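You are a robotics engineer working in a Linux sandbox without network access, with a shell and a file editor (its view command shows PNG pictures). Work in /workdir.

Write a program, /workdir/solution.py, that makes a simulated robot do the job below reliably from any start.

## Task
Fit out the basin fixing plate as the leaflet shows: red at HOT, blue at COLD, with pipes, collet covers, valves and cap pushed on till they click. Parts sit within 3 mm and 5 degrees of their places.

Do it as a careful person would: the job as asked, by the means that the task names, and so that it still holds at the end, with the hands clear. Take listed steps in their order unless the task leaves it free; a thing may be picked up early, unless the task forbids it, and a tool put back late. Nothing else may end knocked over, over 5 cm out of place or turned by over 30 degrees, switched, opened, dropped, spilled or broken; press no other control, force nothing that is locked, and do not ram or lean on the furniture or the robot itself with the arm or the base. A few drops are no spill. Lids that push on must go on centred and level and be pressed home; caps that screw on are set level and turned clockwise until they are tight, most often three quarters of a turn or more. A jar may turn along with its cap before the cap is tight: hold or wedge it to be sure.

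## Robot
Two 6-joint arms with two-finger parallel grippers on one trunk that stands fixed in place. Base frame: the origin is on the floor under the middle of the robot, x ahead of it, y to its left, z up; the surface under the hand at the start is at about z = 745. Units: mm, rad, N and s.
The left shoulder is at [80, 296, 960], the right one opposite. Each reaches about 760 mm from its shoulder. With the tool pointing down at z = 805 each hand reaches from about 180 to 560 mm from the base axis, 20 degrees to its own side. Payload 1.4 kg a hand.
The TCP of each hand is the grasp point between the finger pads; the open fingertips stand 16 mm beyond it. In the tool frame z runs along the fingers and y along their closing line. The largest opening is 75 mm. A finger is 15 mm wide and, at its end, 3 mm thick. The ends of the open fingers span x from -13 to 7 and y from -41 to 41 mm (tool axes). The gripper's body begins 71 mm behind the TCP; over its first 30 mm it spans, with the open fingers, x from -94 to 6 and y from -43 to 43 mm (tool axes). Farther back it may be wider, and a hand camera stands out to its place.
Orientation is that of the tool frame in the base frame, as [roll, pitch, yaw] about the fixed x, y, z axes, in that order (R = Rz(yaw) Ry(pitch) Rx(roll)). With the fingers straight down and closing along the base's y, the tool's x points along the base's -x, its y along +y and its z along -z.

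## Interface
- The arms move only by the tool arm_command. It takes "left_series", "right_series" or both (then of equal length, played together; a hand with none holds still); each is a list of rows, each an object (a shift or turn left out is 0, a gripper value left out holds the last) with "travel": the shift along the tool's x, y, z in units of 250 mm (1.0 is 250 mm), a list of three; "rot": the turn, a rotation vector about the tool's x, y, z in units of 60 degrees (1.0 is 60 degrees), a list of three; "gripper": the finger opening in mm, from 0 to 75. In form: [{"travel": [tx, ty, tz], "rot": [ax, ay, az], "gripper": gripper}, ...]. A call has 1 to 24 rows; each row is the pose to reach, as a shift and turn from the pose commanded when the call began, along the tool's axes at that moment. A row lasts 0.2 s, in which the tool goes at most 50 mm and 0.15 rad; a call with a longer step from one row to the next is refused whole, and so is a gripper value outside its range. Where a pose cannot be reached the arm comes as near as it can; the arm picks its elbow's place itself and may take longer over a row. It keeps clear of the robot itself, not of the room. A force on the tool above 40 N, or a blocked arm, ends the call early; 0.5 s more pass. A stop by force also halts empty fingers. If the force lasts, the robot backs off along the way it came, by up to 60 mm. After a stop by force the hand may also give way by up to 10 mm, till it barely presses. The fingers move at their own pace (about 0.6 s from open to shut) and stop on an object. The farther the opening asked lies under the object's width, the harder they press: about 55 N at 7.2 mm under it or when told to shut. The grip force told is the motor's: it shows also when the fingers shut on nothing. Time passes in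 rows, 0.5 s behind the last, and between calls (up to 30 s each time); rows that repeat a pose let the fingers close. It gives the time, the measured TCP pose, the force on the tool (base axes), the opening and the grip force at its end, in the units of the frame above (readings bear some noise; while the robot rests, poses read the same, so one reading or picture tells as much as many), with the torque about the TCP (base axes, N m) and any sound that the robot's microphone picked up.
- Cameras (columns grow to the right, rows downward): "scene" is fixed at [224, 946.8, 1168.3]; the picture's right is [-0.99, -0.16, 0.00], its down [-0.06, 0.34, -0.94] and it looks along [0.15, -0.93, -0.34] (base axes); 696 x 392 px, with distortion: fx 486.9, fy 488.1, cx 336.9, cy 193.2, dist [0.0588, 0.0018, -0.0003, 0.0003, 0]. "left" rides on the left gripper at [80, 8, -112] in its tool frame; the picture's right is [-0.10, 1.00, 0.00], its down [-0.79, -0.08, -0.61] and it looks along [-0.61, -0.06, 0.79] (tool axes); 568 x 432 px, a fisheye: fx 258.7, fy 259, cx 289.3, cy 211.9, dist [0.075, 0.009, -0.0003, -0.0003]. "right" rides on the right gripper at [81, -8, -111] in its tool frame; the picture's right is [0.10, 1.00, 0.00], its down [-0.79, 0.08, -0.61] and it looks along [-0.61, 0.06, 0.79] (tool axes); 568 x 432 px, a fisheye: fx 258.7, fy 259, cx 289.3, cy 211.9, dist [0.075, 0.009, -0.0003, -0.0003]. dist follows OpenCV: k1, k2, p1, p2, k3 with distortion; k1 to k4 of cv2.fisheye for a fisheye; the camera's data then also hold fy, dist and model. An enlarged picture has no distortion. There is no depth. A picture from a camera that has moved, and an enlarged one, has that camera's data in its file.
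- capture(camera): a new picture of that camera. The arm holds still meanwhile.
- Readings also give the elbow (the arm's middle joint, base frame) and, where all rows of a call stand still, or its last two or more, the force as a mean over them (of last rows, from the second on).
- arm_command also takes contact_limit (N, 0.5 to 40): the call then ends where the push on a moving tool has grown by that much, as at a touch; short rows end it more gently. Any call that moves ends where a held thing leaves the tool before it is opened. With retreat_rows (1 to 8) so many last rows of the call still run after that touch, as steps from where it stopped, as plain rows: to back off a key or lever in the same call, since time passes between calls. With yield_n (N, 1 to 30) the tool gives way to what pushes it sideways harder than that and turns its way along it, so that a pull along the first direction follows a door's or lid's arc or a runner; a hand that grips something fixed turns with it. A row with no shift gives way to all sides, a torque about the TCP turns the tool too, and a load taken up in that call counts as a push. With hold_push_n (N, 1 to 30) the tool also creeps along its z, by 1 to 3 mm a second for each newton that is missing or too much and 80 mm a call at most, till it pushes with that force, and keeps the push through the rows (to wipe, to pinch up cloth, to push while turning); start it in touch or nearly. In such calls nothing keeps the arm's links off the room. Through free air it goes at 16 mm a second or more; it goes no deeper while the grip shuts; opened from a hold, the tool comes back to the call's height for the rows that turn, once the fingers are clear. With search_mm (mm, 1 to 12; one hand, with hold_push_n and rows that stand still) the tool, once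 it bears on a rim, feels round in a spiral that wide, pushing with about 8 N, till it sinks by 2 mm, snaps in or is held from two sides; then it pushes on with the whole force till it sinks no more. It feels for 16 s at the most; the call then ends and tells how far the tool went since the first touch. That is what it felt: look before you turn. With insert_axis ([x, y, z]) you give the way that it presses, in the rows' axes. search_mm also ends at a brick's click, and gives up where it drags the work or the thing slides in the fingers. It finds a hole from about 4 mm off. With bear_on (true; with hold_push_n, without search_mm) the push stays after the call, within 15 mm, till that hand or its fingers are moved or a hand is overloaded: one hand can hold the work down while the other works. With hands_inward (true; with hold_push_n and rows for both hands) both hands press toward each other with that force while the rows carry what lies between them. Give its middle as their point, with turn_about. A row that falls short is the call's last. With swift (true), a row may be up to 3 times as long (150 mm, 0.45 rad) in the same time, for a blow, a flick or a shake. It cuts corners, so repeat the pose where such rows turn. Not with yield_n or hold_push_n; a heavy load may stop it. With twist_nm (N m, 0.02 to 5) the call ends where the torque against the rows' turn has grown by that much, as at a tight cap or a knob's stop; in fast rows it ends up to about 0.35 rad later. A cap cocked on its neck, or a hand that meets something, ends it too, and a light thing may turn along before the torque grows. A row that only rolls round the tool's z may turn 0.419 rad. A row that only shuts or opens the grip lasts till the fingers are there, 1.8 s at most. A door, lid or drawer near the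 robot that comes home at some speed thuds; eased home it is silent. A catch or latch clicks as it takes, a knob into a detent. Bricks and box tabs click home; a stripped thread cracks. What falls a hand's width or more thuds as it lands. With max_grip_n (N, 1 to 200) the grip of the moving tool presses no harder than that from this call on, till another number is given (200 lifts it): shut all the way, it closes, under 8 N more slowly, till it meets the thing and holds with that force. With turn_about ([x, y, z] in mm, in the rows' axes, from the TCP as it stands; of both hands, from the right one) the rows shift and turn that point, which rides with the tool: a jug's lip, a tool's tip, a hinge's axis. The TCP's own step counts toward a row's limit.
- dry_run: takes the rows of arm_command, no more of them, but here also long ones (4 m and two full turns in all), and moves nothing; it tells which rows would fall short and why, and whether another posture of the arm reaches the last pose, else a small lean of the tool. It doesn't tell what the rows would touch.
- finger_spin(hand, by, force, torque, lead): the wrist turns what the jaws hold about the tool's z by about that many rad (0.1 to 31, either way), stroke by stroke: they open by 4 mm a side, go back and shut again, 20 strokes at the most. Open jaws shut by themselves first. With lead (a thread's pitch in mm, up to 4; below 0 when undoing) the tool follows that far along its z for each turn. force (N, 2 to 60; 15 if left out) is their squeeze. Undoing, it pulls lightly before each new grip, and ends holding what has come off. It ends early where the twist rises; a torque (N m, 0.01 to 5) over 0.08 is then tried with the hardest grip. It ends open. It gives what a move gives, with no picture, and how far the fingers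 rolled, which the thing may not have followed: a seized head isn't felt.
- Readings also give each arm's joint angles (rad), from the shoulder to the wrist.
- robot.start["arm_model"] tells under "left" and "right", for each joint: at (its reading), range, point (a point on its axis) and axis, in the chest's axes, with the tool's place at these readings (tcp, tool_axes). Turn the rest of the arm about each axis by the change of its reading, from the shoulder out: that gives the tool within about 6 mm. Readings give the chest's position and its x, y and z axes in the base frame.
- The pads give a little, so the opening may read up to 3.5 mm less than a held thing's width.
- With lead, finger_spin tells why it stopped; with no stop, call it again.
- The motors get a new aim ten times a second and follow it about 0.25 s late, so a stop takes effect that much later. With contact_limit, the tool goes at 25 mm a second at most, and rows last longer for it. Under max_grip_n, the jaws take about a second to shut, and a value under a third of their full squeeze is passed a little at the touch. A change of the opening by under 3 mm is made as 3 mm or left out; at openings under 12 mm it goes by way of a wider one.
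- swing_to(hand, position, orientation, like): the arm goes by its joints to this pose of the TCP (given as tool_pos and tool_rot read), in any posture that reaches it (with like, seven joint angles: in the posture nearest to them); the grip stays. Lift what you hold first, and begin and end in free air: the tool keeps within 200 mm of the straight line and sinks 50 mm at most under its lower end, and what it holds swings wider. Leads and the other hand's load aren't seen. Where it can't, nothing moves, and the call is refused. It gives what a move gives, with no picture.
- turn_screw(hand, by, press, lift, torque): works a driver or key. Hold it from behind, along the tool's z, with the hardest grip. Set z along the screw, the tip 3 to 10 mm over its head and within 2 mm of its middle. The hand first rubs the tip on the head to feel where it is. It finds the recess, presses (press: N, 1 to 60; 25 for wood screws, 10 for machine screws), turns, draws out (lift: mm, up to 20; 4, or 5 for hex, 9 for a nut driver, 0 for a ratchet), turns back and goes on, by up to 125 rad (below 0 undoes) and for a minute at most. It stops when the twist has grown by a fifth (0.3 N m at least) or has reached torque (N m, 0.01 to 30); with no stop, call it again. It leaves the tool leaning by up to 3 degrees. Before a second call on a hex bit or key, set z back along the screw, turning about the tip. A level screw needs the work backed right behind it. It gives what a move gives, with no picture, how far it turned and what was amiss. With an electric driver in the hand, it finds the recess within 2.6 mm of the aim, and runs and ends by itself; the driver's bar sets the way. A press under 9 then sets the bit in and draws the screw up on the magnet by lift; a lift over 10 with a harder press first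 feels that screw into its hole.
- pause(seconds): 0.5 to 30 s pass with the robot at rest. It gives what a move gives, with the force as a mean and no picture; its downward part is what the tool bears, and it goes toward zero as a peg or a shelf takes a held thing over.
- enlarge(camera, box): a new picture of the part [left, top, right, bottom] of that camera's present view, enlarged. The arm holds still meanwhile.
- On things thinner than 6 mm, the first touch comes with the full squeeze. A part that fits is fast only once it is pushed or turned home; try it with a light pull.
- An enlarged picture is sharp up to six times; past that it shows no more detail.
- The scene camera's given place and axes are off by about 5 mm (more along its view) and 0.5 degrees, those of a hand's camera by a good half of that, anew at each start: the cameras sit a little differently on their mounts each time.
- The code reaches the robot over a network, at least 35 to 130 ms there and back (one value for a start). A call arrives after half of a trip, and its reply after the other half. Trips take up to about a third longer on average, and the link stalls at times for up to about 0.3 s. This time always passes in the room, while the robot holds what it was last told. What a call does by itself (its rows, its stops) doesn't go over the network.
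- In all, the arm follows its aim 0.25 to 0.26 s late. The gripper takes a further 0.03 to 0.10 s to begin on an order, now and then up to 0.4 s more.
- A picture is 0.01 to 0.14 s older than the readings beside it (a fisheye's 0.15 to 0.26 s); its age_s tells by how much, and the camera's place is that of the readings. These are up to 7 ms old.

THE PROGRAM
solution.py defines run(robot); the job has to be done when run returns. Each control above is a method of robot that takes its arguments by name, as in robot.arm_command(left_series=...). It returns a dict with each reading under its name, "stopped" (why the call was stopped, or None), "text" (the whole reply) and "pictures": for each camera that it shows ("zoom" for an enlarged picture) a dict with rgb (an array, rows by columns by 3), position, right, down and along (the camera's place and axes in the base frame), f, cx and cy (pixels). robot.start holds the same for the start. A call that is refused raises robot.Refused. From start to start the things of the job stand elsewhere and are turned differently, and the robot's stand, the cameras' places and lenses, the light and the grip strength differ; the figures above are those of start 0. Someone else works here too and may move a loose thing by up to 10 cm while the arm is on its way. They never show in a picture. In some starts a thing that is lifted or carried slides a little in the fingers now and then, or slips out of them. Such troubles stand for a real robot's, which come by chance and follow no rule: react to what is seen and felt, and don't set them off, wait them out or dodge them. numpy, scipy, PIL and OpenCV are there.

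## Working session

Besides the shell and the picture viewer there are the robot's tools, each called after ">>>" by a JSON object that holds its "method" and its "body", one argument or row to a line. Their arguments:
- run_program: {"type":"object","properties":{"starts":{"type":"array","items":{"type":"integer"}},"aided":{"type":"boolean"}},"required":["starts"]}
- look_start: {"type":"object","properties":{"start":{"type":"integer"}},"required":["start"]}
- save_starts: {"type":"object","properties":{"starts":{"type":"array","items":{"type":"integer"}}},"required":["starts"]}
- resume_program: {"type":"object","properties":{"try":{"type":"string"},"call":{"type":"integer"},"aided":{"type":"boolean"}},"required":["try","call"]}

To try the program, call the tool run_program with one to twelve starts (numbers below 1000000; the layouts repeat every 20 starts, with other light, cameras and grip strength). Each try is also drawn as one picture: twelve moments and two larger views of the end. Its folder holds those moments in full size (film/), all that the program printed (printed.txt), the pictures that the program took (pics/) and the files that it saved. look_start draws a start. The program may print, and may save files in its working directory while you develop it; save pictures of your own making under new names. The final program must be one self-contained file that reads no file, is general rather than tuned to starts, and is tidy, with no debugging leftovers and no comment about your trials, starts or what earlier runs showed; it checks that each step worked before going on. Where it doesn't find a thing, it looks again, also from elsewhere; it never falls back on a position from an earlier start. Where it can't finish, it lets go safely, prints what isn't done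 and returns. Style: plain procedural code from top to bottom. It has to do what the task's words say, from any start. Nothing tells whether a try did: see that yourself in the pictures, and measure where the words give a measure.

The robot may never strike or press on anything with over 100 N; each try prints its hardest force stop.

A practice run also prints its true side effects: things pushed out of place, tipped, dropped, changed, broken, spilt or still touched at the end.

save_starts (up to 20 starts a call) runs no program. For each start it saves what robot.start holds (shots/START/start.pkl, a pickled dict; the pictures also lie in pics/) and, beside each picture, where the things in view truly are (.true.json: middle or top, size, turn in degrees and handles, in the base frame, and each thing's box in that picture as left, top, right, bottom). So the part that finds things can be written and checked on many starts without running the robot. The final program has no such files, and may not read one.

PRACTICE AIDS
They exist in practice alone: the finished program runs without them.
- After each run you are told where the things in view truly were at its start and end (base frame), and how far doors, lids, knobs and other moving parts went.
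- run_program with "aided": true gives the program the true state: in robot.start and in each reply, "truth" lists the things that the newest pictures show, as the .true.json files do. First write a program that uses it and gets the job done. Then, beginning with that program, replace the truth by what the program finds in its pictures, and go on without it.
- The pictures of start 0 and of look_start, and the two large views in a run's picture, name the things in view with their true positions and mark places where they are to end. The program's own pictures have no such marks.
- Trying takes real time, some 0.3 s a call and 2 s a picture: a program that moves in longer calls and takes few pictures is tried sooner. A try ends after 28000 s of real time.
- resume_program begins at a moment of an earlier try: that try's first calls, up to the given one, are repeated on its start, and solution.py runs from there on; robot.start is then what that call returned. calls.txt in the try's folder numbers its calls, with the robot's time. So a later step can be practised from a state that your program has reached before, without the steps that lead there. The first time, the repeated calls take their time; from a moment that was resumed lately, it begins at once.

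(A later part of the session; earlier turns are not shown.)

```bash
cd /workdir && cat dev/src/80_skills.py
```

```text
# ---------------------------------------------------------------- looking at parts

def look_twice(robot, hand, point, radius):
    """Enlarged pictures from the hand and, across its view, from the scene camera."""
    return [snap(robot, camera, point, radius) for camera in [hand] + ["scene"] * int(WORLD["scene"]["sure"])]


def look_at_plate(robot, hand, point, radius, part, T):
    """Both pictures of a part at the plate, in the frame of the arm's readings, and the move from the work frame to that one."""
    views, patch = look_twice(robot, hand, point, radius), PART["patch"]
    body, at = (patch["body"], patch["pose"]) if patch["fitted"] and part is not patch else (PLATE, WORLD["plate"])
    others = [thing for thing in things(part) if thing[0] is not body] + [(part["body"], T)]
    hold = near_pose(body, at, (0.15, 0.15, 0.15), (1, 1, 0.7))
    fits = [fit_pose(body, at, [view], others, (2, 1.4, 1, 0.7, 0.5, 0.35, 0.3), hold) for view in views]
    shifts = [new @ inverse(at) if found > 0.25 else np.eye(4) for new, found in fits]
    #D log('  anchor', *[x for (new, found), shift in zip(fits, shifts) for x in (found, apply(shift, point) - point)])
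    return [dict(view, T=shifts[0] @ inverse(shift) @ view["T"]) for view, shift in zip(views, shifts)], shifts[0]


def confirm(robot, hand, part):
    """Takes a close look at a part; tells whether it still lies about where it was seen, and notes just where."""
    body, T, others = part["body"], part["pose"], things(part)
    point, radius = apply(T, body["middle"]), body["radius"] + 15
    upright = T[2, 2] > 1 - 1e-9
    views = [snap(robot, hand, point, radius)] if upright else look_twice(robot, hand, point, radius)
    lean, height = (1, 0.3) if upright else (5, 1.5)
    T = fit_pose(body, T, views, others, (4, 3, 2, 2, 1.4), near_pose(body, T, (lean, lean, 15), (8, 8, height)))[0]
    T, found = best_variant(part, T, views, others, (lean, lean, 10), (5, 5, height))
    colours = colour_match(views, body, T)[0]
    #D log('  confirm', part['name'], found, colours, show(T), 'moved', np.array(apart(T, part['pose']))); jpgs('confirm', views, [(body, T)])
    if found < 0.3 or colours < 0.25:
        return False
    if part["kind"] not in ("valve", "patch"):
        T = pose(T[:3, 3], aligned(part["pose"][:3, 2], T[:3, 2]) @ part["pose"][:3, :3])
    part["pose"] = laid_flat(part, T)
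    return True


def viewpoints(hand, point):
    """Postures from which the hand's camera shows a point from well above and from different sides."""
    result, obstacles = [], things()
    outward = heading(point - apply(WORLD["base"], (60, 300 * SIDE[hand], 0)))
    for swing in (0, 45, -45):
        for tilt in (-10, 10, 30, 50):
            T = pose(point, tool_axes(outward + swing, tilt))
            q = motor_angles(hand, shifted(T, 60 * Z) @ pose((-25, 0, -80)))
            if ease(q) > 0.1 and room(hand, q, 75, obstacles) > 25:
                result.append(q)
                break
    return result


def search(robot, part):
    """Finds a part anew: first round where it last was, then with both hands all over the bench."""
    lose_sight_of(part)
    views, near = [], None if part["last"] is None else apply(part["last"], part["body"]["middle"]) * (1, 1, 0.3)
    hands = sorted(SIDE, key=lambda hand: 0 if near is None else -SIDE[hand] * apply(inverse(WORLD["base"]), near)[1])
    rounds = [] if near is None else [(hands[0], viewpoints(hands[0], near))]
    rounds += [(hand, look_postures(hand, shift)[first::2]) for first, shift in ((0, (0, 0, 40)), (1, (-20, 0, 40))) for hand in hands]
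    for hand, postures in rounds:
        park(robot, OTHER[hand])
        for q in postures:
            if room(hand, q, 75, things()) > 20:
                travel(robot, hand, q, grip=75)
                views.append(snap(robot, hand))
        if views:
            #D dump('search_%d' % _ST['n'], dict(views=views, name=part['name'])); save_state('search')
            spot_all([part], views)
        if part["pose"] is not None:
            return
    raise Trouble(f"the {part['name']} was not found")


def find_in_hand(hand, views):
    """Notes how the part lies in the fingers now; it may have slid."""
    arm, at = ARM[hand], tool(hand)
    body, T, flat = arm["part"]["body"], at @ arm["held"], arm["part"]["kind"] == "patch"
    axes = at[:3, :3] if flat else np.c_[np.cross(at[:3, 1], T[:3, 2]), at[:3, 1], T[:3, 2]]

    def fit(start):
        hold = near_pose(body, start, (2.5, 6, 2.5) if flat else (1, 6, 6), (4, 2 if flat else 0.7, 4), axes)
        return fit_pose(body, start, views, things(), (3, 2, 1.4, 1, 0.7, 0.5, 0.35, 0.3), hold)

    slides = [nudged(T, np.r_[np.radians(swing) * axes[:, 1], axes @ (out, 0, down)], apply(at, TIP * Z))
              for swing in (-16, -8, 0, 8, 16) for out in (-4, 0, 4) for down in (-8, -4, 0, 4)]
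    likeliest = max(slides, key=lambda start: edge_evidence(views, body, start, [], 1.2))
    fits = [fit(T), fit(likeliest)]
    new, found = fits[1] if fits[1][1] > fits[0][1] + 0.03 else fits[0]
    #D log('  in hand', [round(float(f[1]), 2) for f in fits], 'shift', axes.T @ (new[:3, 3] - T[:3, 3]), 'turn', axes.T @ np.degrees(spin_of(new[:3, :3] @ T[:3, :3].T)))
    if found < 0.25:
        raise Trouble(f"the {arm['part']['name']} is not as expected in the fingers")
    arm["held"] = inverse(at) @ new
    #D jpgs('inhand', views, [(body, new)])


def look_in_hand(robot, hand):
    body = ARM[hand]["part"]["body"]
    find_in_hand(hand, look_twice(robot, hand, apply(held_pose(hand), body["middle"]), body["radius"] + 15))


def find_seat(part, goal, views, shift, carried):
    """The seat as these views show it, by the pipe that the part goes on or else by the plate."""
    below = [other for other in PART.values() if other["kind"] in ("pipe", "waste") and other["fitted"]
             and other["seat"][1, 3] == part["seat"][1, 3] and part["kind"] != "patch"]
    body, T, lean = (below[0]["body"], below[0]["pose"], 0.5) if below else (PLATE, WORLD["plate"], 0.15)
    others = [(other, shift @ at) for other, at in things() if other is not body] + [carried]
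    hold = near_pose(body, shift @ T, (lean, lean, 0.15), (1, 1, 0.7))
    new, found = fit_pose(body, shift @ T, views, others, (1.4, 1, 0.7, 0.5, 0.35, 0.3), hold)
    #D log('  seat', found, show(new), 'moved', new[:3, 3] - (shift @ T)[:3, 3]); jpgs('hover', views, [(body, new), carried])
    if not below:
        return new @ inverse(T) @ goal
    return pose(apply(new, (goal[2, 3] - FLOOR) * Z), aligned(goal[:3, 2], new[:3, 2]) @ goal[:3, :3])


def is_home(robot, hand, part):
    """Looks where a part has come to lie, if need be from more sides, and tells whether that is its seat."""
    body, start, seat = part["body"], part["pose"], seat_of(part)
    point, views = apply(start, body["middle"]), []
    for q in [None] + viewpoints(hand, point):
        if q is not None:
            travel(robot, hand, q)
        more, shift = look_at_plate(robot, hand, point, max(body["radius"] + 15, 55), part, start)
        views += [dict(view, T=inverse(shift) @ view["T"], hand=[(b, inverse(shift) @ at) for b, at in view["hand"]]) for view in more]
        hold = near_pose(body, start, (2, 2, 5), (1.5, 1.5, 3))
        T, found = fit_pose(body, start, views, things(part), (3, 2, 1.4, 1, 0.7, 0.5, 0.35, 0.3), hold)
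        local = inverse(seat) @ T
        twist = (heading(local[:3, 0]) + 90) % 180 - 90 if part["kind"] == "patch" else heading(local[:3, 0])
        #D log('  home?', part['name'], found, show(local), 'twist', twist); jpgs('home', views[-2:], [(body, T)] + things(part)[:1] + things(part)[4 + len(WORLD['leaflet']):])
        seated = np.linalg.norm(local[:3, 3]) < 2.5 and angle(local[:3, 2], Z) < 4
        if found > 0.25 and seated and (abs(twist) < 4 or part["kind"] not in ("valve", "patch")):
            part["pose"] = T if part["kind"] in ("patch", "rose", "collar") else seat @ turn(Z, twist)
            return True
    part["pose"] = laid_flat(part, T)
    if found <= 0.25:
        lose_sight_of(part)
    return False


# ---------------------------------------------------------------- handling parts

HOVER = 12.0
TRIALS = [(0, 0), (0, 0), (0, 0), (1.2, 0), (-1.2, 0), (0, 1.2), (0, -1.2), (0, 0)]


def park(robot, hand):
    if abs(posture(hand) - ARM[hand]["parked"]).max() > 0.15:
        travel(robot, hand, ARM[hand]["parked"])


def shut_on(robot, hand, part):
    """Shuts the fingers; tells whether they then stand as wide as the part is."""
    send(robot, hand, [ARM[hand]["aim"]], grip=0, max_grip_n=PATCH_SQUEEZE if part["kind"] == "patch" else 200)
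    return -5 < ARM[hand]["opening"] - WIDTH[part["kind"]] < 2.5


def as_gripped(part, held):
    """A part's pose in the tool's axes once the fingers have drawn it between their faces."""
    axis = held[:3, 2]
    wanted = np.sign(axis[1]) * Y if part["kind"] == "patch" else unit(axis * (1, 0, 1))
    held = nudged(held, np.r_[spin_of(aligned(axis, wanted)), 0, 0, 0], TIP * Z)
    return shifted(held, -apply(held, 6 * Z)[1] * Y)


def take(robot, hand, part, grasp):
    """Grips a part. Returns False, with the hand empty, if the part lies otherwise than was planned for."""
    arm, planned = ARM[hand], reach_pose(part, part["pose"], grasp)
    park(robot, OTHER[hand])
    travel(robot, hand, planned @ pose(-STAND_OFF * Z), grip=opening_for(part, True))
    if not confirm(robot, hand, part):
        lose_sight_of(part)
        return False
    target = reach_pose(part, part["pose"], grasp)
    if max(apart(planned, target)) > 15 or grip_room(hand, part, part["pose"], grasp, True, things(part)) < -LEEWAY - 0.5:
        return False
    tips = apply(target, TIP * Z)
    glide(robot, hand, target @ pose(-16 * Z))
    settle(robot, hand, target @ pose(-16 * Z), tips - 16 * target[:3, 2], 2.5, 2.5, 3, tries=3)
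    glide(robot, hand, shifted(target, 0.7 * Z), pace=4)
    settle(robot, hand, target, tips, 1.3, 0.8, 2, tries=6)
    held = inverse(tool(hand)) @ part["pose"]
    #D log('  at grasp', (inverse(target) @ tool(hand) @ pose(TIP * Z))[:3, 3] - TIP * Z, apart(target, tool(hand))[1], arm['force'])
    if is_low_patch(part, part["pose"]):
        glide(robot, hand, tipped(part["pose"], grasp, 1) @ grasp, pace=3, free=False)
        held = inverse(grasp)
    if not shut_on(robot, hand, part):
        #D log('  bad grip', arm['opening'])
        let_go(robot, hand, opening_for(part, True))
        raise Trouble(f"the fingers missed the {part['name']}")
    arm.update(part=part, held=as_gripped(part, held), load=WEIGHT[part["kind"]])
    lose_sight_of(part)
    #D status('gripped', hand)
    return True


def let_go(robot, hand, opening):
    """Opens the fingers and draws them back; a part that they held is taken to stay where it is."""
    arm = ARM[hand]
    if arm["part"]:
        arm["part"]["pose"] = held_pose(hand)
    arm.update(part=None, held=None, load=0.0)
    send(robot, hand, [arm["aim"]], grip=opening)
    glide(robot, hand, tool(hand) @ pose(-STAND_OFF * Z), pace=6, free=False)
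    regain_aim(robot, hand)


def lift(robot, hand):
    glide(robot, hand, shifted(tool(hand), rise_for(ARM[hand]["part"], held_pose(hand)) * Z), pace=6, free=False)
    #D status('lifted', hand)


def carry_over(robot, hand, goal):
    """Brings the part in the hand above its goal."""
    travel(robot, hand, shifted(goal, rise_for(ARM[hand]["part"], goal) * Z) @ inverse(ARM[hand]["held"]))


def hand_over(robot, hand, grasp):
    """The other hand takes the patch from this one."""
    giver, other = ARM[hand], OTHER[hand]
    part = giver["part"]
    look_in_hand(robot, hand)
    target = held_pose(hand) @ grasp
    travel(robot, other, target @ pose(-STAND_OFF * Z), grip=50)
    glide(robot, other, target, pace=5)
    settle(robot, other, target, target[:3, 3], 2, 2, 1.5, tries=5)
    held = inverse(tool(other)) @ held_pose(hand)
    gripped = shut_on(robot, other, part)
    #D log('  second grip', ARM[other]['opening'], (inverse(target) @ tool(other))[:3, 3], ARM[other]['force'])
    if not gripped:
        let_go(robot, other, 50)
        raise Trouble("the second hand missed the patch")
    ARM[other].update(part=part, held=as_gripped(part, held), load=giver["load"])
    giver.update(part=None, held=None, load=0.0)
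    follow(robot, other, [posture(other)], free=False)
    follow(robot, hand, [posture(hand)], grip=50, free=False)
    let_go(robot, hand, 50)
    #D status('handed', other)
    park(robot, hand)


def set_down(robot, hand, goal):
    """Puts the part in the hand down at a stopover."""
    arm = ARM[hand]
    part = arm["part"]
    middle = apply(goal, part["body"]["middle"])
    above = shifted(goal, 4 * Z) @ inverse(arm["held"])
    glide(robot, hand, above, pace=6)
    settle(robot, hand, above, middle + 4 * Z, 4, 1.5, 1, tries=5)
    for _ in range(3):
        gap = lowest(part["body"], held_pose(hand)) - lowest(part["body"], goal)
        if gap > 0.3:
            glide(robot, hand, shifted(tool(hand), -(gap + 1) * Z), pace=2, free=False)
    #D status('set down', hand)
    let_go(robot, hand, opening_for(part, True))
    part["pose"] = shifted(goal, (apply(part["pose"], part["body"]["middle"]) - middle) * (1, 1, 0))


def press(robot, hand, forces, depth=-np.inf):
    """Pushes the part in the hand straight down with each force (N) in turn, till it clicks or sinks to a depth; then eases off."""
    arm, clicks = ARM[hand], heard(*CLICKS)
    middle = arm["trail"].mean(0)
    easy = arm["q"] + middle
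    for force in forces:
        aim = chain(hand, easy + give(hand, posture(hand), -force * Z, arm["held"][:3, 3]))[1]
        done = send(robot, hand, [between(arm["aim"], aim, share) for share in (0.33, 0.66, 1, 1, 1, 1)])
        #D status('press %d' % force, hand)
        if heard(*CLICKS) > clicks or held_pose(hand)[2, 3] < depth or not done:
            break
    send(robot, hand, [between(arm["aim"], chain(hand, arm["q"] + middle)[1], share) for share in (0.33, 0.66, 1, 1, 1)])
    #D status('eased', hand)
    check_grip(hand)


def thread(robot, hand, goal, entry, hover):
    """Starts the part in the hand into or over what it meets with its foot at that height; returns its seat as seen."""
    arm = ARM[hand]
    part, up = arm["part"], entry - goal[2, 3]
    body, degrees = part["body"], 0.5 if part["kind"] == "patch" else 2.0
    for trial, offset in enumerate(TRIALS):
        above = goal @ pose((up + hover) * Z)
        glide(robot, hand, above @ inverse(arm["held"]), pace=5, free=not trial)
        settle(robot, hand, above @ inverse(arm["held"]), above[:3, 3], 2, 2, degrees, tries=4)
        point = apply(goal, (up + body["middle"][2]) * Z)
        views, shift = look_at_plate(robot, hand, point, max(body["radius"] + 15, 55), part, held_pose(hand))
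        find_in_hand(hand, views)
        seat = find_seat(part, goal, views, shift, (body, held_pose(hand)))
        mouth = apply(seat, up * Z)
        stroke = motion_matrix(hand, posture(hand), mouth)[3:, 1]
        start = mouth + 3.5 * stroke / stroke[2] + (*offset, 0)
        settled = settle(robot, hand, pose(start, seat[:3, :3]) @ inverse(arm["held"]), start, 0.55, 1.5, degrees)
        #D log('  settled', settled, held_pose(hand)[:3, 3] - start)
        step = (held_pose(hand)[2, 3] - mouth[2] + 8) / -stroke[2] * np.eye(6)[1]
        follow(robot, hand, [posture(hand) + step * share for share in np.linspace(0.2, 1, 5)], free=False)
        #D log('  stroke', trial, held_pose(hand)[:3, 3] - mouth); status('stroke', hand)
        if held_pose(hand)[2, 3] > mouth[2] - 5:
            press(robot, hand, [6, 9], mouth[2] - 6)
        went = held_pose(hand)[:3, 3] - mouth
        if went[2] < -5 and np.hypot(*went[:2]) < 4.5:
            return seat
        glide(robot, hand, shifted(tool(hand), (hover - went[2]) * Z), pace=4, free=False)
    raise Trouble(f"the {part['name']} does not go on")


def push_home(robot, hand, seat):
    """Slides the part in the hand down to its seat, presses it home and lets go."""
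    arm, clicks, pops = ARM[hand], heard(*CLICKS), heard("pop")
    part = arm["part"]
    for _ in range(4):
        glide(robot, hand, shifted(seat, -1 * Z) @ inverse(arm["held"]), pace=4, free=False)
        #D status('down', hand)
        if held_pose(hand)[2, 3] < seat[2, 3] + (3.5 if part["kind"] in CLICKING else 1):
            break
        press(robot, hand, [6])
    if part["kind"] in CLICKING and heard(*CLICKS) == clicks:
        press(robot, hand, [10, 16, 22, 28, 34])
    let_go(robot, hand, opening_for(part, False))
    part["clicked"] = (part["clicked"] or heard(*CLICKS) > clicks) and heard("pop") == pops
```

```bash
cd /workdir && cat dev/src/90_job.py dev/src/35_kit.py dev/src/70_survey.py dev/src/30_models.py
```

```text
# ---------------------------------------------------------------- the job

def make_room(robot, part):
    """Moves aside a loose part that keeps the hand from this one."""
    loose = [other for other in PART.values() if other is not part and not other["fitted"] and other["pose"] is not None]
    leg = plan_leg(part, things(part, *loose))
    if leg is None:
        raise Trouble(f"no grip was found for the {part['name']}")
    hand, grasp = leg[:2]
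    at = reach_pose(part, part["pose"], grasp)
    way = np.vstack([apply(at @ pose(-back * Z), PALM_SKIN[hand]) for back in (-70, 0, STAND_OFF)])
    for other in sorted(loose, key=lambda other: grip_room(hand, part, part["pose"], grasp, True, [(other["body"], other["pose"])])):
        leg = plan(other, things(other), avoid=way[way[:, 2] < 90])
        if leg is not None:
            if take(robot, leg[0], other, leg[1]):
                lift(robot, leg[0])
                carry_over(robot, leg[0], leg[2])
                look_in_hand(robot, leg[0])
                set_down(robot, leg[0], leg[2])
            return
    raise Trouble(f"the {part['name']} cannot be got at")


def advance(robot, part):
    """Takes a part one leg of its way to its seat."""
    if part["pose"] is None:
        search(robot, part)
    leg = plan_leg(part, things(part))
    if leg is None:
        return make_room(robot, part)
    hand, grasp, goal, *onward = leg
    started = on_its_axis(part, part["pose"])
    if not take(robot, hand, part, grasp):
        return
    if started:
        now = held_pose(hand)
        seat = goal if part["kind"] in ("valve", "patch") else pose(goal[:3, 3], aligned(now[:3, 2], Z) @ now[:3, :3])
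    else:
        lift(robot, hand)
        if onward:
            travel(robot, hand, goal @ inverse(ARM[hand]["held"]))
            hand_over(robot, hand, onward[0])
            hand, goal = OTHER[hand], onward[1]
        carry_over(robot, hand, goal)
        if not on_its_axis(part, goal):
            look_in_hand(robot, hand)
            return set_down(robot, hand, goal)
        #D save_state('over ' + part['name'])
        seat = thread(robot, hand, goal, part["entry"], HOVER)
        if part["kind"] == "patch":
            seat = thread(robot, hand, goal, PIN_TOP, 5)
    push_home(robot, hand, seat)
    part["fitted"] = is_home(robot, hand, part) and (part["clicked"] or part["kind"] not in CLICKING)


def put_aside(robot, hand):
    """Sets the part in the hand down on a free spot, or else where it came from; on its seat's axis it just lets go."""
    part, grasp = ARM[hand]["part"], inverse(ARM[hand]["held"])
    if on_its_axis(part, held_pose(hand)) or part["broken"]:
        return let_go(robot, hand, opening_for(part, False))
    places = [T @ turn(Z, yaw) for T, round_, _ in stopovers(part, NOWHERE) for yaw in range(0, 360 if round_ else 1, 30)]
    places += [pose(spot_at) @ turn(Z, yaw) for spot_at in free_spots(part, NOWHERE) for yaw in range(0, 360, 30) if part["kind"] == "pipe"]
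    goal = next((T for T in places if grip_room(hand, part, T, grasp, False, things()) > 1), part["last"])
    carry_over(robot, hand, goal)
    set_down(robot, hand, goal)


def recover(robot):
    """After a trouble, empties the hands and parks them."""
    for hand, arm in sorted(ARM.items(), key=lambda item: item[1]["part"] is not None):
        for _ in range(3):
            try:
                if arm["part"]:
                    put_aside(robot, hand)
                park(robot, hand)
                break
            except Trouble as trouble:
                print(f"While clearing the {hand} hand: {trouble}.")
                send(robot, hand, [shifted(arm["aim"], 25 * Z)] * 3)


def fit(robot, part):
    for _ in range(12):
        if part["fitted"] or part["broken"]:
            break
        try:
            #D save_state(part['name'])
            advance(robot, part)
        except Trouble as trouble:
            print(f"Trying again: {trouble}.")
            recover(robot)
            lose_sight_of(part)
    if not part["fitted"]:
        raise Trouble(f"the {part['name']} could not be fitted")


def run(robot):
    wake(robot)
    list_parts()
    try:
        survey(robot)
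        for part in PART.values():
            fit(robot, part)
            #D log('====', part['name'], part['fitted'])
    except Trouble as trouble:
        print(f"Stopped: {trouble}.")
    recover(robot)
    missing = [part["name"] for part in PART.values() if not part["fitted"]]
    print("Not fitted: " + ", ".join(missing) + "." if missing else "All parts are fitted.")

# In the leaflet's order: name, kind, colour, place across the plate, height of the part's foot when it is home,
# and the height at which the foot meets what it goes into or over.
KIT = [("red pipe", "pipe", "red", PITCH, FLOOR, BRASS_TOP),
       ("blue pipe", "pipe", "blue", -PITCH, FLOOR, BRASS_TOP),
       ("red collet cover", "cover", "red", PITCH, BRASS_TOP, PIPE_TOP),
       ("blue collet cover", "cover", "blue", -PITCH, BRASS_TOP, PIPE_TOP),
       ("waste pipe", "waste", "grey", 0, FLOOR, WASTE_TOP),
       ("patch", "patch", "green", 0, BLOCK_TOP, PIPE_TOP),
       ("hot rose", "rose", "chrome", PITCH, PATCH_TOP, PIPE_TOP),
       ("cold rose", "rose", "chrome", -PITCH, PATCH_TOP, PIPE_TOP),
       ("collar", "collar", "white", 0, PATCH_TOP, WASTE_PIPE_TOP),
       ("red valve", "valve", "red", PITCH, PIPE_TOP - 20, PIPE_TOP),
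       ("blue valve", "valve", "blue", -PITCH, PIPE_TOP - 20, PIPE_TOP),
       ("cap", "cap", "orange", 0, WASTE_PIPE_TOP - 17, WASTE_PIPE_TOP)]
RINGS = ("cover", "rose", "collar", "cap")
CLICKING = ("pipe", "cover", "waste", "valve", "cap")
CLICKS = ("snap", "click")
# The patch is brittle and is held with no more than this force (N).
PATCH_SQUEEZE = 22
# Across the grip (mm), the heights of grips above the foot (mm) and the weight (N).
WIDTH = dict(pipe=15, cover=30, waste=32, patch=12, rose=50, collar=56, valve=33.4, cap=41)
GRIP_HEIGHTS = dict(pipe=(66, 50), cover=(0,), waste=(70, 52), rose=(0,), collar=(0,), valve=(54,), cap=(11,))
WEIGHT = dict(pipe=0.1, cover=0.05, waste=0.2, patch=2.0, rose=0.2, collar=0.15, valve=1.0, cap=0.1)


def list_parts():
    for name, kind, colour, across, home, entry in KIT:
        PART[name] = dict(name=name, kind=kind, body=part_shape(kind, colour), seat=pose((0, across, home)), entry=entry,
                          pose=None, last=None, clicked=False, broken=False, fitted=False)


def seat_of(part):
    return WORLD["plate"] @ part["seat"]


def on_its_axis(part, T):
    """Whether a part at T is in or over what it is to go in or over."""
    local = inverse(seat_of(part)) @ T
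    return np.hypot(*local[:2, 3]) < 8 and local[2, 2] > 0.97 and -6 < local[2, 3] < part["entry"] - part["seat"][2, 3] - 1


def lose_sight_of(part):
    """Forgets a part's pose, but for where to look for it first."""
    if part["pose"] is not None:
        part.update(last=part["pose"], pose=None)


def furniture():
    return [(PLATE, WORLD["plate"]), (BOARD, np.eye(4)), (BENCH_TOP, np.eye(4)), (PLINTH, WORLD["base"]), *WORLD["leaflet"]]


def things(*without):
    """The furniture and all parts whose place is known, but for the given ones."""
    return furniture() + [(part["body"], part["pose"]) for part in PART.values()
                          if part["pose"] is not None and not any(part is other for other in without)]


# ---------------------------------------------------------------- the first look round

PARKINGS = np.array([(swing, *fold, 1.57, 0) for fold in ((-0.3, 1.7, 1.1), (-0.6, 2.3, 0.8)) for swing in (-0.9, -0.45, -1.35)])
# For the left hand, in the robot's frame: the tool's place, azimuth, tilt and roll.
LOOKS = [(380, 330, 960, 10, 0, 0), (470, 400, 910, 15, 10, -50), (500, 300, 930, 0, 15, 45), (510, 170, 920, -15, 15, 0),
         (520, 60, 930, -30, 35, 0), (450, 60, 930, -65, 25, -40), (400, 80, 920, -25, 5, 60), (330, 150, 880, -20, 10, -60),
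         (400, 230, 930, 30, 30, 20), (300, 300, 1000, 0, 25, 0)]


def look_postures(hand, shift):
    side = SIDE[hand]
    postures = [joints_for(hand, pose(np.add((x, y, z), shift) * (1, side, 1), tool_axes(side * azimuth, tilt)) @ turn(Z, side * roll))
                for x, y, z, azimuth, tilt, roll in LOOKS]
    return [q for q in postures if ease(q) > 0]


def choose_parking(hand):
    """The parked posture that keeps farthest out of the scene camera's view of the work."""
    work = np.array([(x, y, z) for x in (480, 640) for y in (-160, 40, 240) for z in (760, 900)], float)
    lines = np.linspace(work, WORLD["scene"]["T"][:3, 3], 50).reshape(-1, 3)
    ARM[hand]["parked"] = max(PARKINGS, key=lambda q: clearance(lines, arm_shapes(hand, q), 40).min())


def aim_scene_camera(robot):
    """Corrects the scene camera's pose by the plate in its picture."""
    scene, plate = WORLD["scene"], WORLD["plate"]
    scene["T"] = WORLD["base"] @ scene["T"]
    view, axes = snap(robot, "scene", apply(plate, PLATE["middle"]), 150), scene["T"][:3, :3]
    starts = [shifted(plate, axes @ (right, down, 0)) for right in range(-24, 25, 4) for down in range(-24, 25, 4)]
    fits = [fit_pose(PLATE, T, [view], things()[1:], (2, 2, 1.4, 1, 1, 0.7, 0.5, 0.4), near_pose(PLATE, T, (1.5, 1.5, 2), (8, 8, 20), axes))
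            for T in sorted(starts, key=lambda T: edge_evidence([view], PLATE, T, [], 1.5))[-4:]]
    T, found = max(fits, key=lambda fit: fit[1])
    scene.update(T=plate @ inverse(T) @ scene["T"], sure=bool(found > 0.35))
    #D log('scene', [round(float(f[1]), 2) for f in fits], axes.T @ (T[:3, 3] - plate[:3, 3]), np.degrees(spin_of(T[:3, :3])) * 10); jpg('scene', view, [(PLATE, T)])


def survey(robot):
    """Looks round with both hands, learns the arms' errors and finds the plate, the leaflet and the parts."""
    views = []
    for hand in SIDE:
        choose_parking(hand)
        follow(robot, hand, joint_line(posture(hand), ARM[hand]["parked"]), rest=0)
    for shift in ((0, 0, 0), (-25, -20, 25)):
        for hand in SIDE:
            for q in look_postures(hand, shift):
                follow(robot, hand, joint_line(posture(hand), q))
                views.append(snap(robot, hand))
            follow(robot, hand, joint_line(posture(hand), ARM[hand]["parked"]), rest=0)
        points, misfit = fit_arms(views, *adjust_bundle(views))
        #D log('misfit', misfit)
        learn_casts(views)
        plate = find_plate(views)
        if plate is not None:
            WORLD["leaflet"] = find_leaflet(set_work_frame(views, points, plate))
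            spot_all(list(PART.values()), views)
            aim_scene_camera(robot)
            return
    raise Trouble("the fixing plate was not found")


# ---------------------------------------------------------------- the kit and the hand
# The work frame has its origin on the board's top under the middle of the plate,
# x away from the labels, y toward HOT and z up. A part's z is its axis, from its foot.

BENCH = -12.0
PITCH = 70.0
FLOOR = 28.0
BRASS_TOP = 50.0
WASTE_TOP = 56.0
BLOCK_TOP = 64.0
PIN_TOP = 83.0
PATCH_TOP = BLOCK_TOP + 12
PIPE_TOP = FLOOR + 95
WASTE_PIPE_TOP = FLOOR + 85


def plate_shape():
    pieces = [box((-70, 70), (-130, 130), (0, 12), "wood"), box((-40, 45), (-102.5, 102.5), (12, 14), "grey"),
              tube(17.8, 21, 14, WASTE_TOP, "grey"), band(21, [27.5]),
              rod(15, 18, 70, "grey", pose((0, 0, 30)) @ turn(Y, 90))]
    for side, colour in ((1, "red"), (-1, "blue")):
        socket = pose((0, side * PITCH, 0))
        inlet = socket @ pose((0, 0, 24)) @ turn(Y, 90)
        pieces += [box((-47.8, 47.8), (side * 106.3, side * 129.7), (12, BLOCK_TOP), "wood"),
                   tube(0.5, 3.5, BLOCK_TOP, PIN_TOP, "grey", pose((0, side * 118, 0)), shoulder=2.3),
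                   tube(9.4, 14, 14, BRASS_TOP, "brass", socket), band(14, [27.5], socket),
                   rod(10, 12, 36, "brass", inlet), rod(7.5, 36, 70, colour, inlet),
                   box((-65, -47), (side * 48, side * 92), (11, 12.1), colour)]
    return shape(pieces)


def board_shape():
    pieces = [box((-160, 120), (-440, 440), (BENCH, 0), "wood"), tube(16.8, 22, 0, 15.5, "wood", pose((50, -265, 0)))]
    pieces += [tube(8.5, 13.3, 0, 22, "wood", pose((x, y, 0))) for x, y in ((-50, 190), (65, -190))]
    pieces += [tube(0.5, 6.8, 0, 15.5, "wood", pose((x, y, 0)), shoulder=1.5) for x, y in ((-115, 270), (-40, -335))]
    pieces += [box((25, 95), (y - 6, y + 6), (0, 16), "wood") for y in (210, 370)]
    for sx in (1, -1):
        for sy in (1, -1):
            pieces += [box((sx * 71, sx * 79.5), (sy * 107, sy * 131), (0, 9), "wood"),
                       box((sx * 46, sx * 79.5), (sy * 131, sy * 139.5), (0, 9), "wood")]
    return shape(pieces)


def valve_shape(colour):
    outlet = pose((0, 0, 29.5)) @ turn(Y, -90)
    return shape([tube(8, 13, 0, 42, "chrome", shoulder=3), band(13, [20.3]), rod(4, 42, 47, "chrome"),
                  lathe([(0, 47), (15.5, 47), (16.7, 48.2), (16.7, 60), (13.7, 63), (0, 63)], colour),
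                  rod(6.5, 11, 29, "chrome", outlet), rod(8.5, 20, 25.3, "chrome", outlet)])


def patch_shape():
    holes = [hole(r, 0, 12, pose((0, y, 0))) for r, y in ((18.5, 0), (10, PITCH), (10, -PITCH), (4.3, 118), (4.3, -118))]
    return shape([box((-45, 45), (-130, 130), (0, 12), "green")] + holes)


def part_shape(kind, colour):
    if kind == "valve":
        return valve_shape(colour)
    if kind == "patch":
        return patch_shape()
    return shape({"pipe": [tube(5.4, 7.5, 0, 95, colour, foot=0.9, shoulder=0.9), band(7.5, [22, 24.5])],
                  "waste": [tube(13.6, 16, 0, 85, colour, foot=0.9, shoulder=0.9), band(16, [28, 30.6])],
                  "cover": [tube(8.2, 15, 0, 10, colour, shoulder=1.5)],
                  "rose": [tube(8.5, 25, 0, 12, colour, shoulder=3.5)],
                  "collar": [tube(16.8, 28, 0, 11, colour, shoulder=2.5)],
                  "cap": [lathe([(16.5, 1), (16.5, 0), (20.5, 0), (20.5, 18.2), (19, 20), (0, 20)], colour)]}[kind])


FINGER_SECTIONS = [(-71, -94, 7, 0, 22.5), (-58, -94, 7, 0, 22.5), (-50, -68, 7, 0, 22.5), (-35, -47, 7, 0, 17),
                   (-10, -28, 7, 0, 6.8), (10, -12, 7, 0, 3.8), (16, -7, 5.5, 0, 2.8)]


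def finger_shape(side):
    """A finger in the tool's axes, with its gripping face at y = 0."""
    levels = [(z, x0, x1, *sorted((side * y0, side * y1))) for z, x0, x1, y0, y1 in FINGER_SECTIONS]
    return shape([slabs(levels[a:b], "black") for a, b in ((0, 3), (2, 4), (3, 5), (4, 7))])


def palm_shape(side):
    """The gripper's body, wrist and camera in the tool's axes."""
    wrist = pose((-44, 0, 0))
    return shape([box((-84, 7), (-43, 43), (-91, -71), "black"), rod(30, -200, -91, "black", wrist, 12),
                  box((-88, -60), (-16, 16), (-115, -91), "black"), box((-125, -60), (-32, 32), (-200, -125), "black"),
                  box((-20, 75), (side * 8 - 8, side * 8 + 8), (-134, -116), "black"),
                  rod(17, -30, 2, "black", pose((80, side * 8, -112)) @ turn(Y, -37.6), 8)])


def skin(body, spacing):
    """Points spread over the faces of a shape's hulls."""
    points = []
    for hull in body["hulls"]:
        for a, b, c in hull["corners"][ConvexHull(hull["corners"]).simplices]:
            n = int(max(np.linalg.norm(b - a), np.linalg.norm(c - a), np.linalg.norm(c - b)) / spacing * 2) + 1
            u, v = np.triu_indices(n + 1)
            points.append(a + np.outer(u / n, b - a) + np.outer(1 - v / n, c - a))
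    points = np.concatenate([body["corners"]] + points)
    return points[np.unique((points / spacing).round(), axis=0, return_index=True)[1]]


PLATE = plate_shape()
BOARD = board_shape()
BENCH_TOP = shape([box((-600, 600), (-900, 900), (BENCH - 60, BENCH), "wood")])
PLINTH = shape([box((-200, 168), (-500, 500), (700, 895), "black")])
FINGERS = {side: finger_shape(side) for side in (1, -1)}
LINKS = [shape([rod(radius, -30, length + 30, "black", sides=8)]) for radius, length in ((48, 264), (42, 252), (35, 74))]
SIDE = {"left": 1, "right": -1}
OTHER = {"left": "right", "right": "left"}
PALM = {hand: palm_shape(side) for hand, side in SIDE.items()}
```

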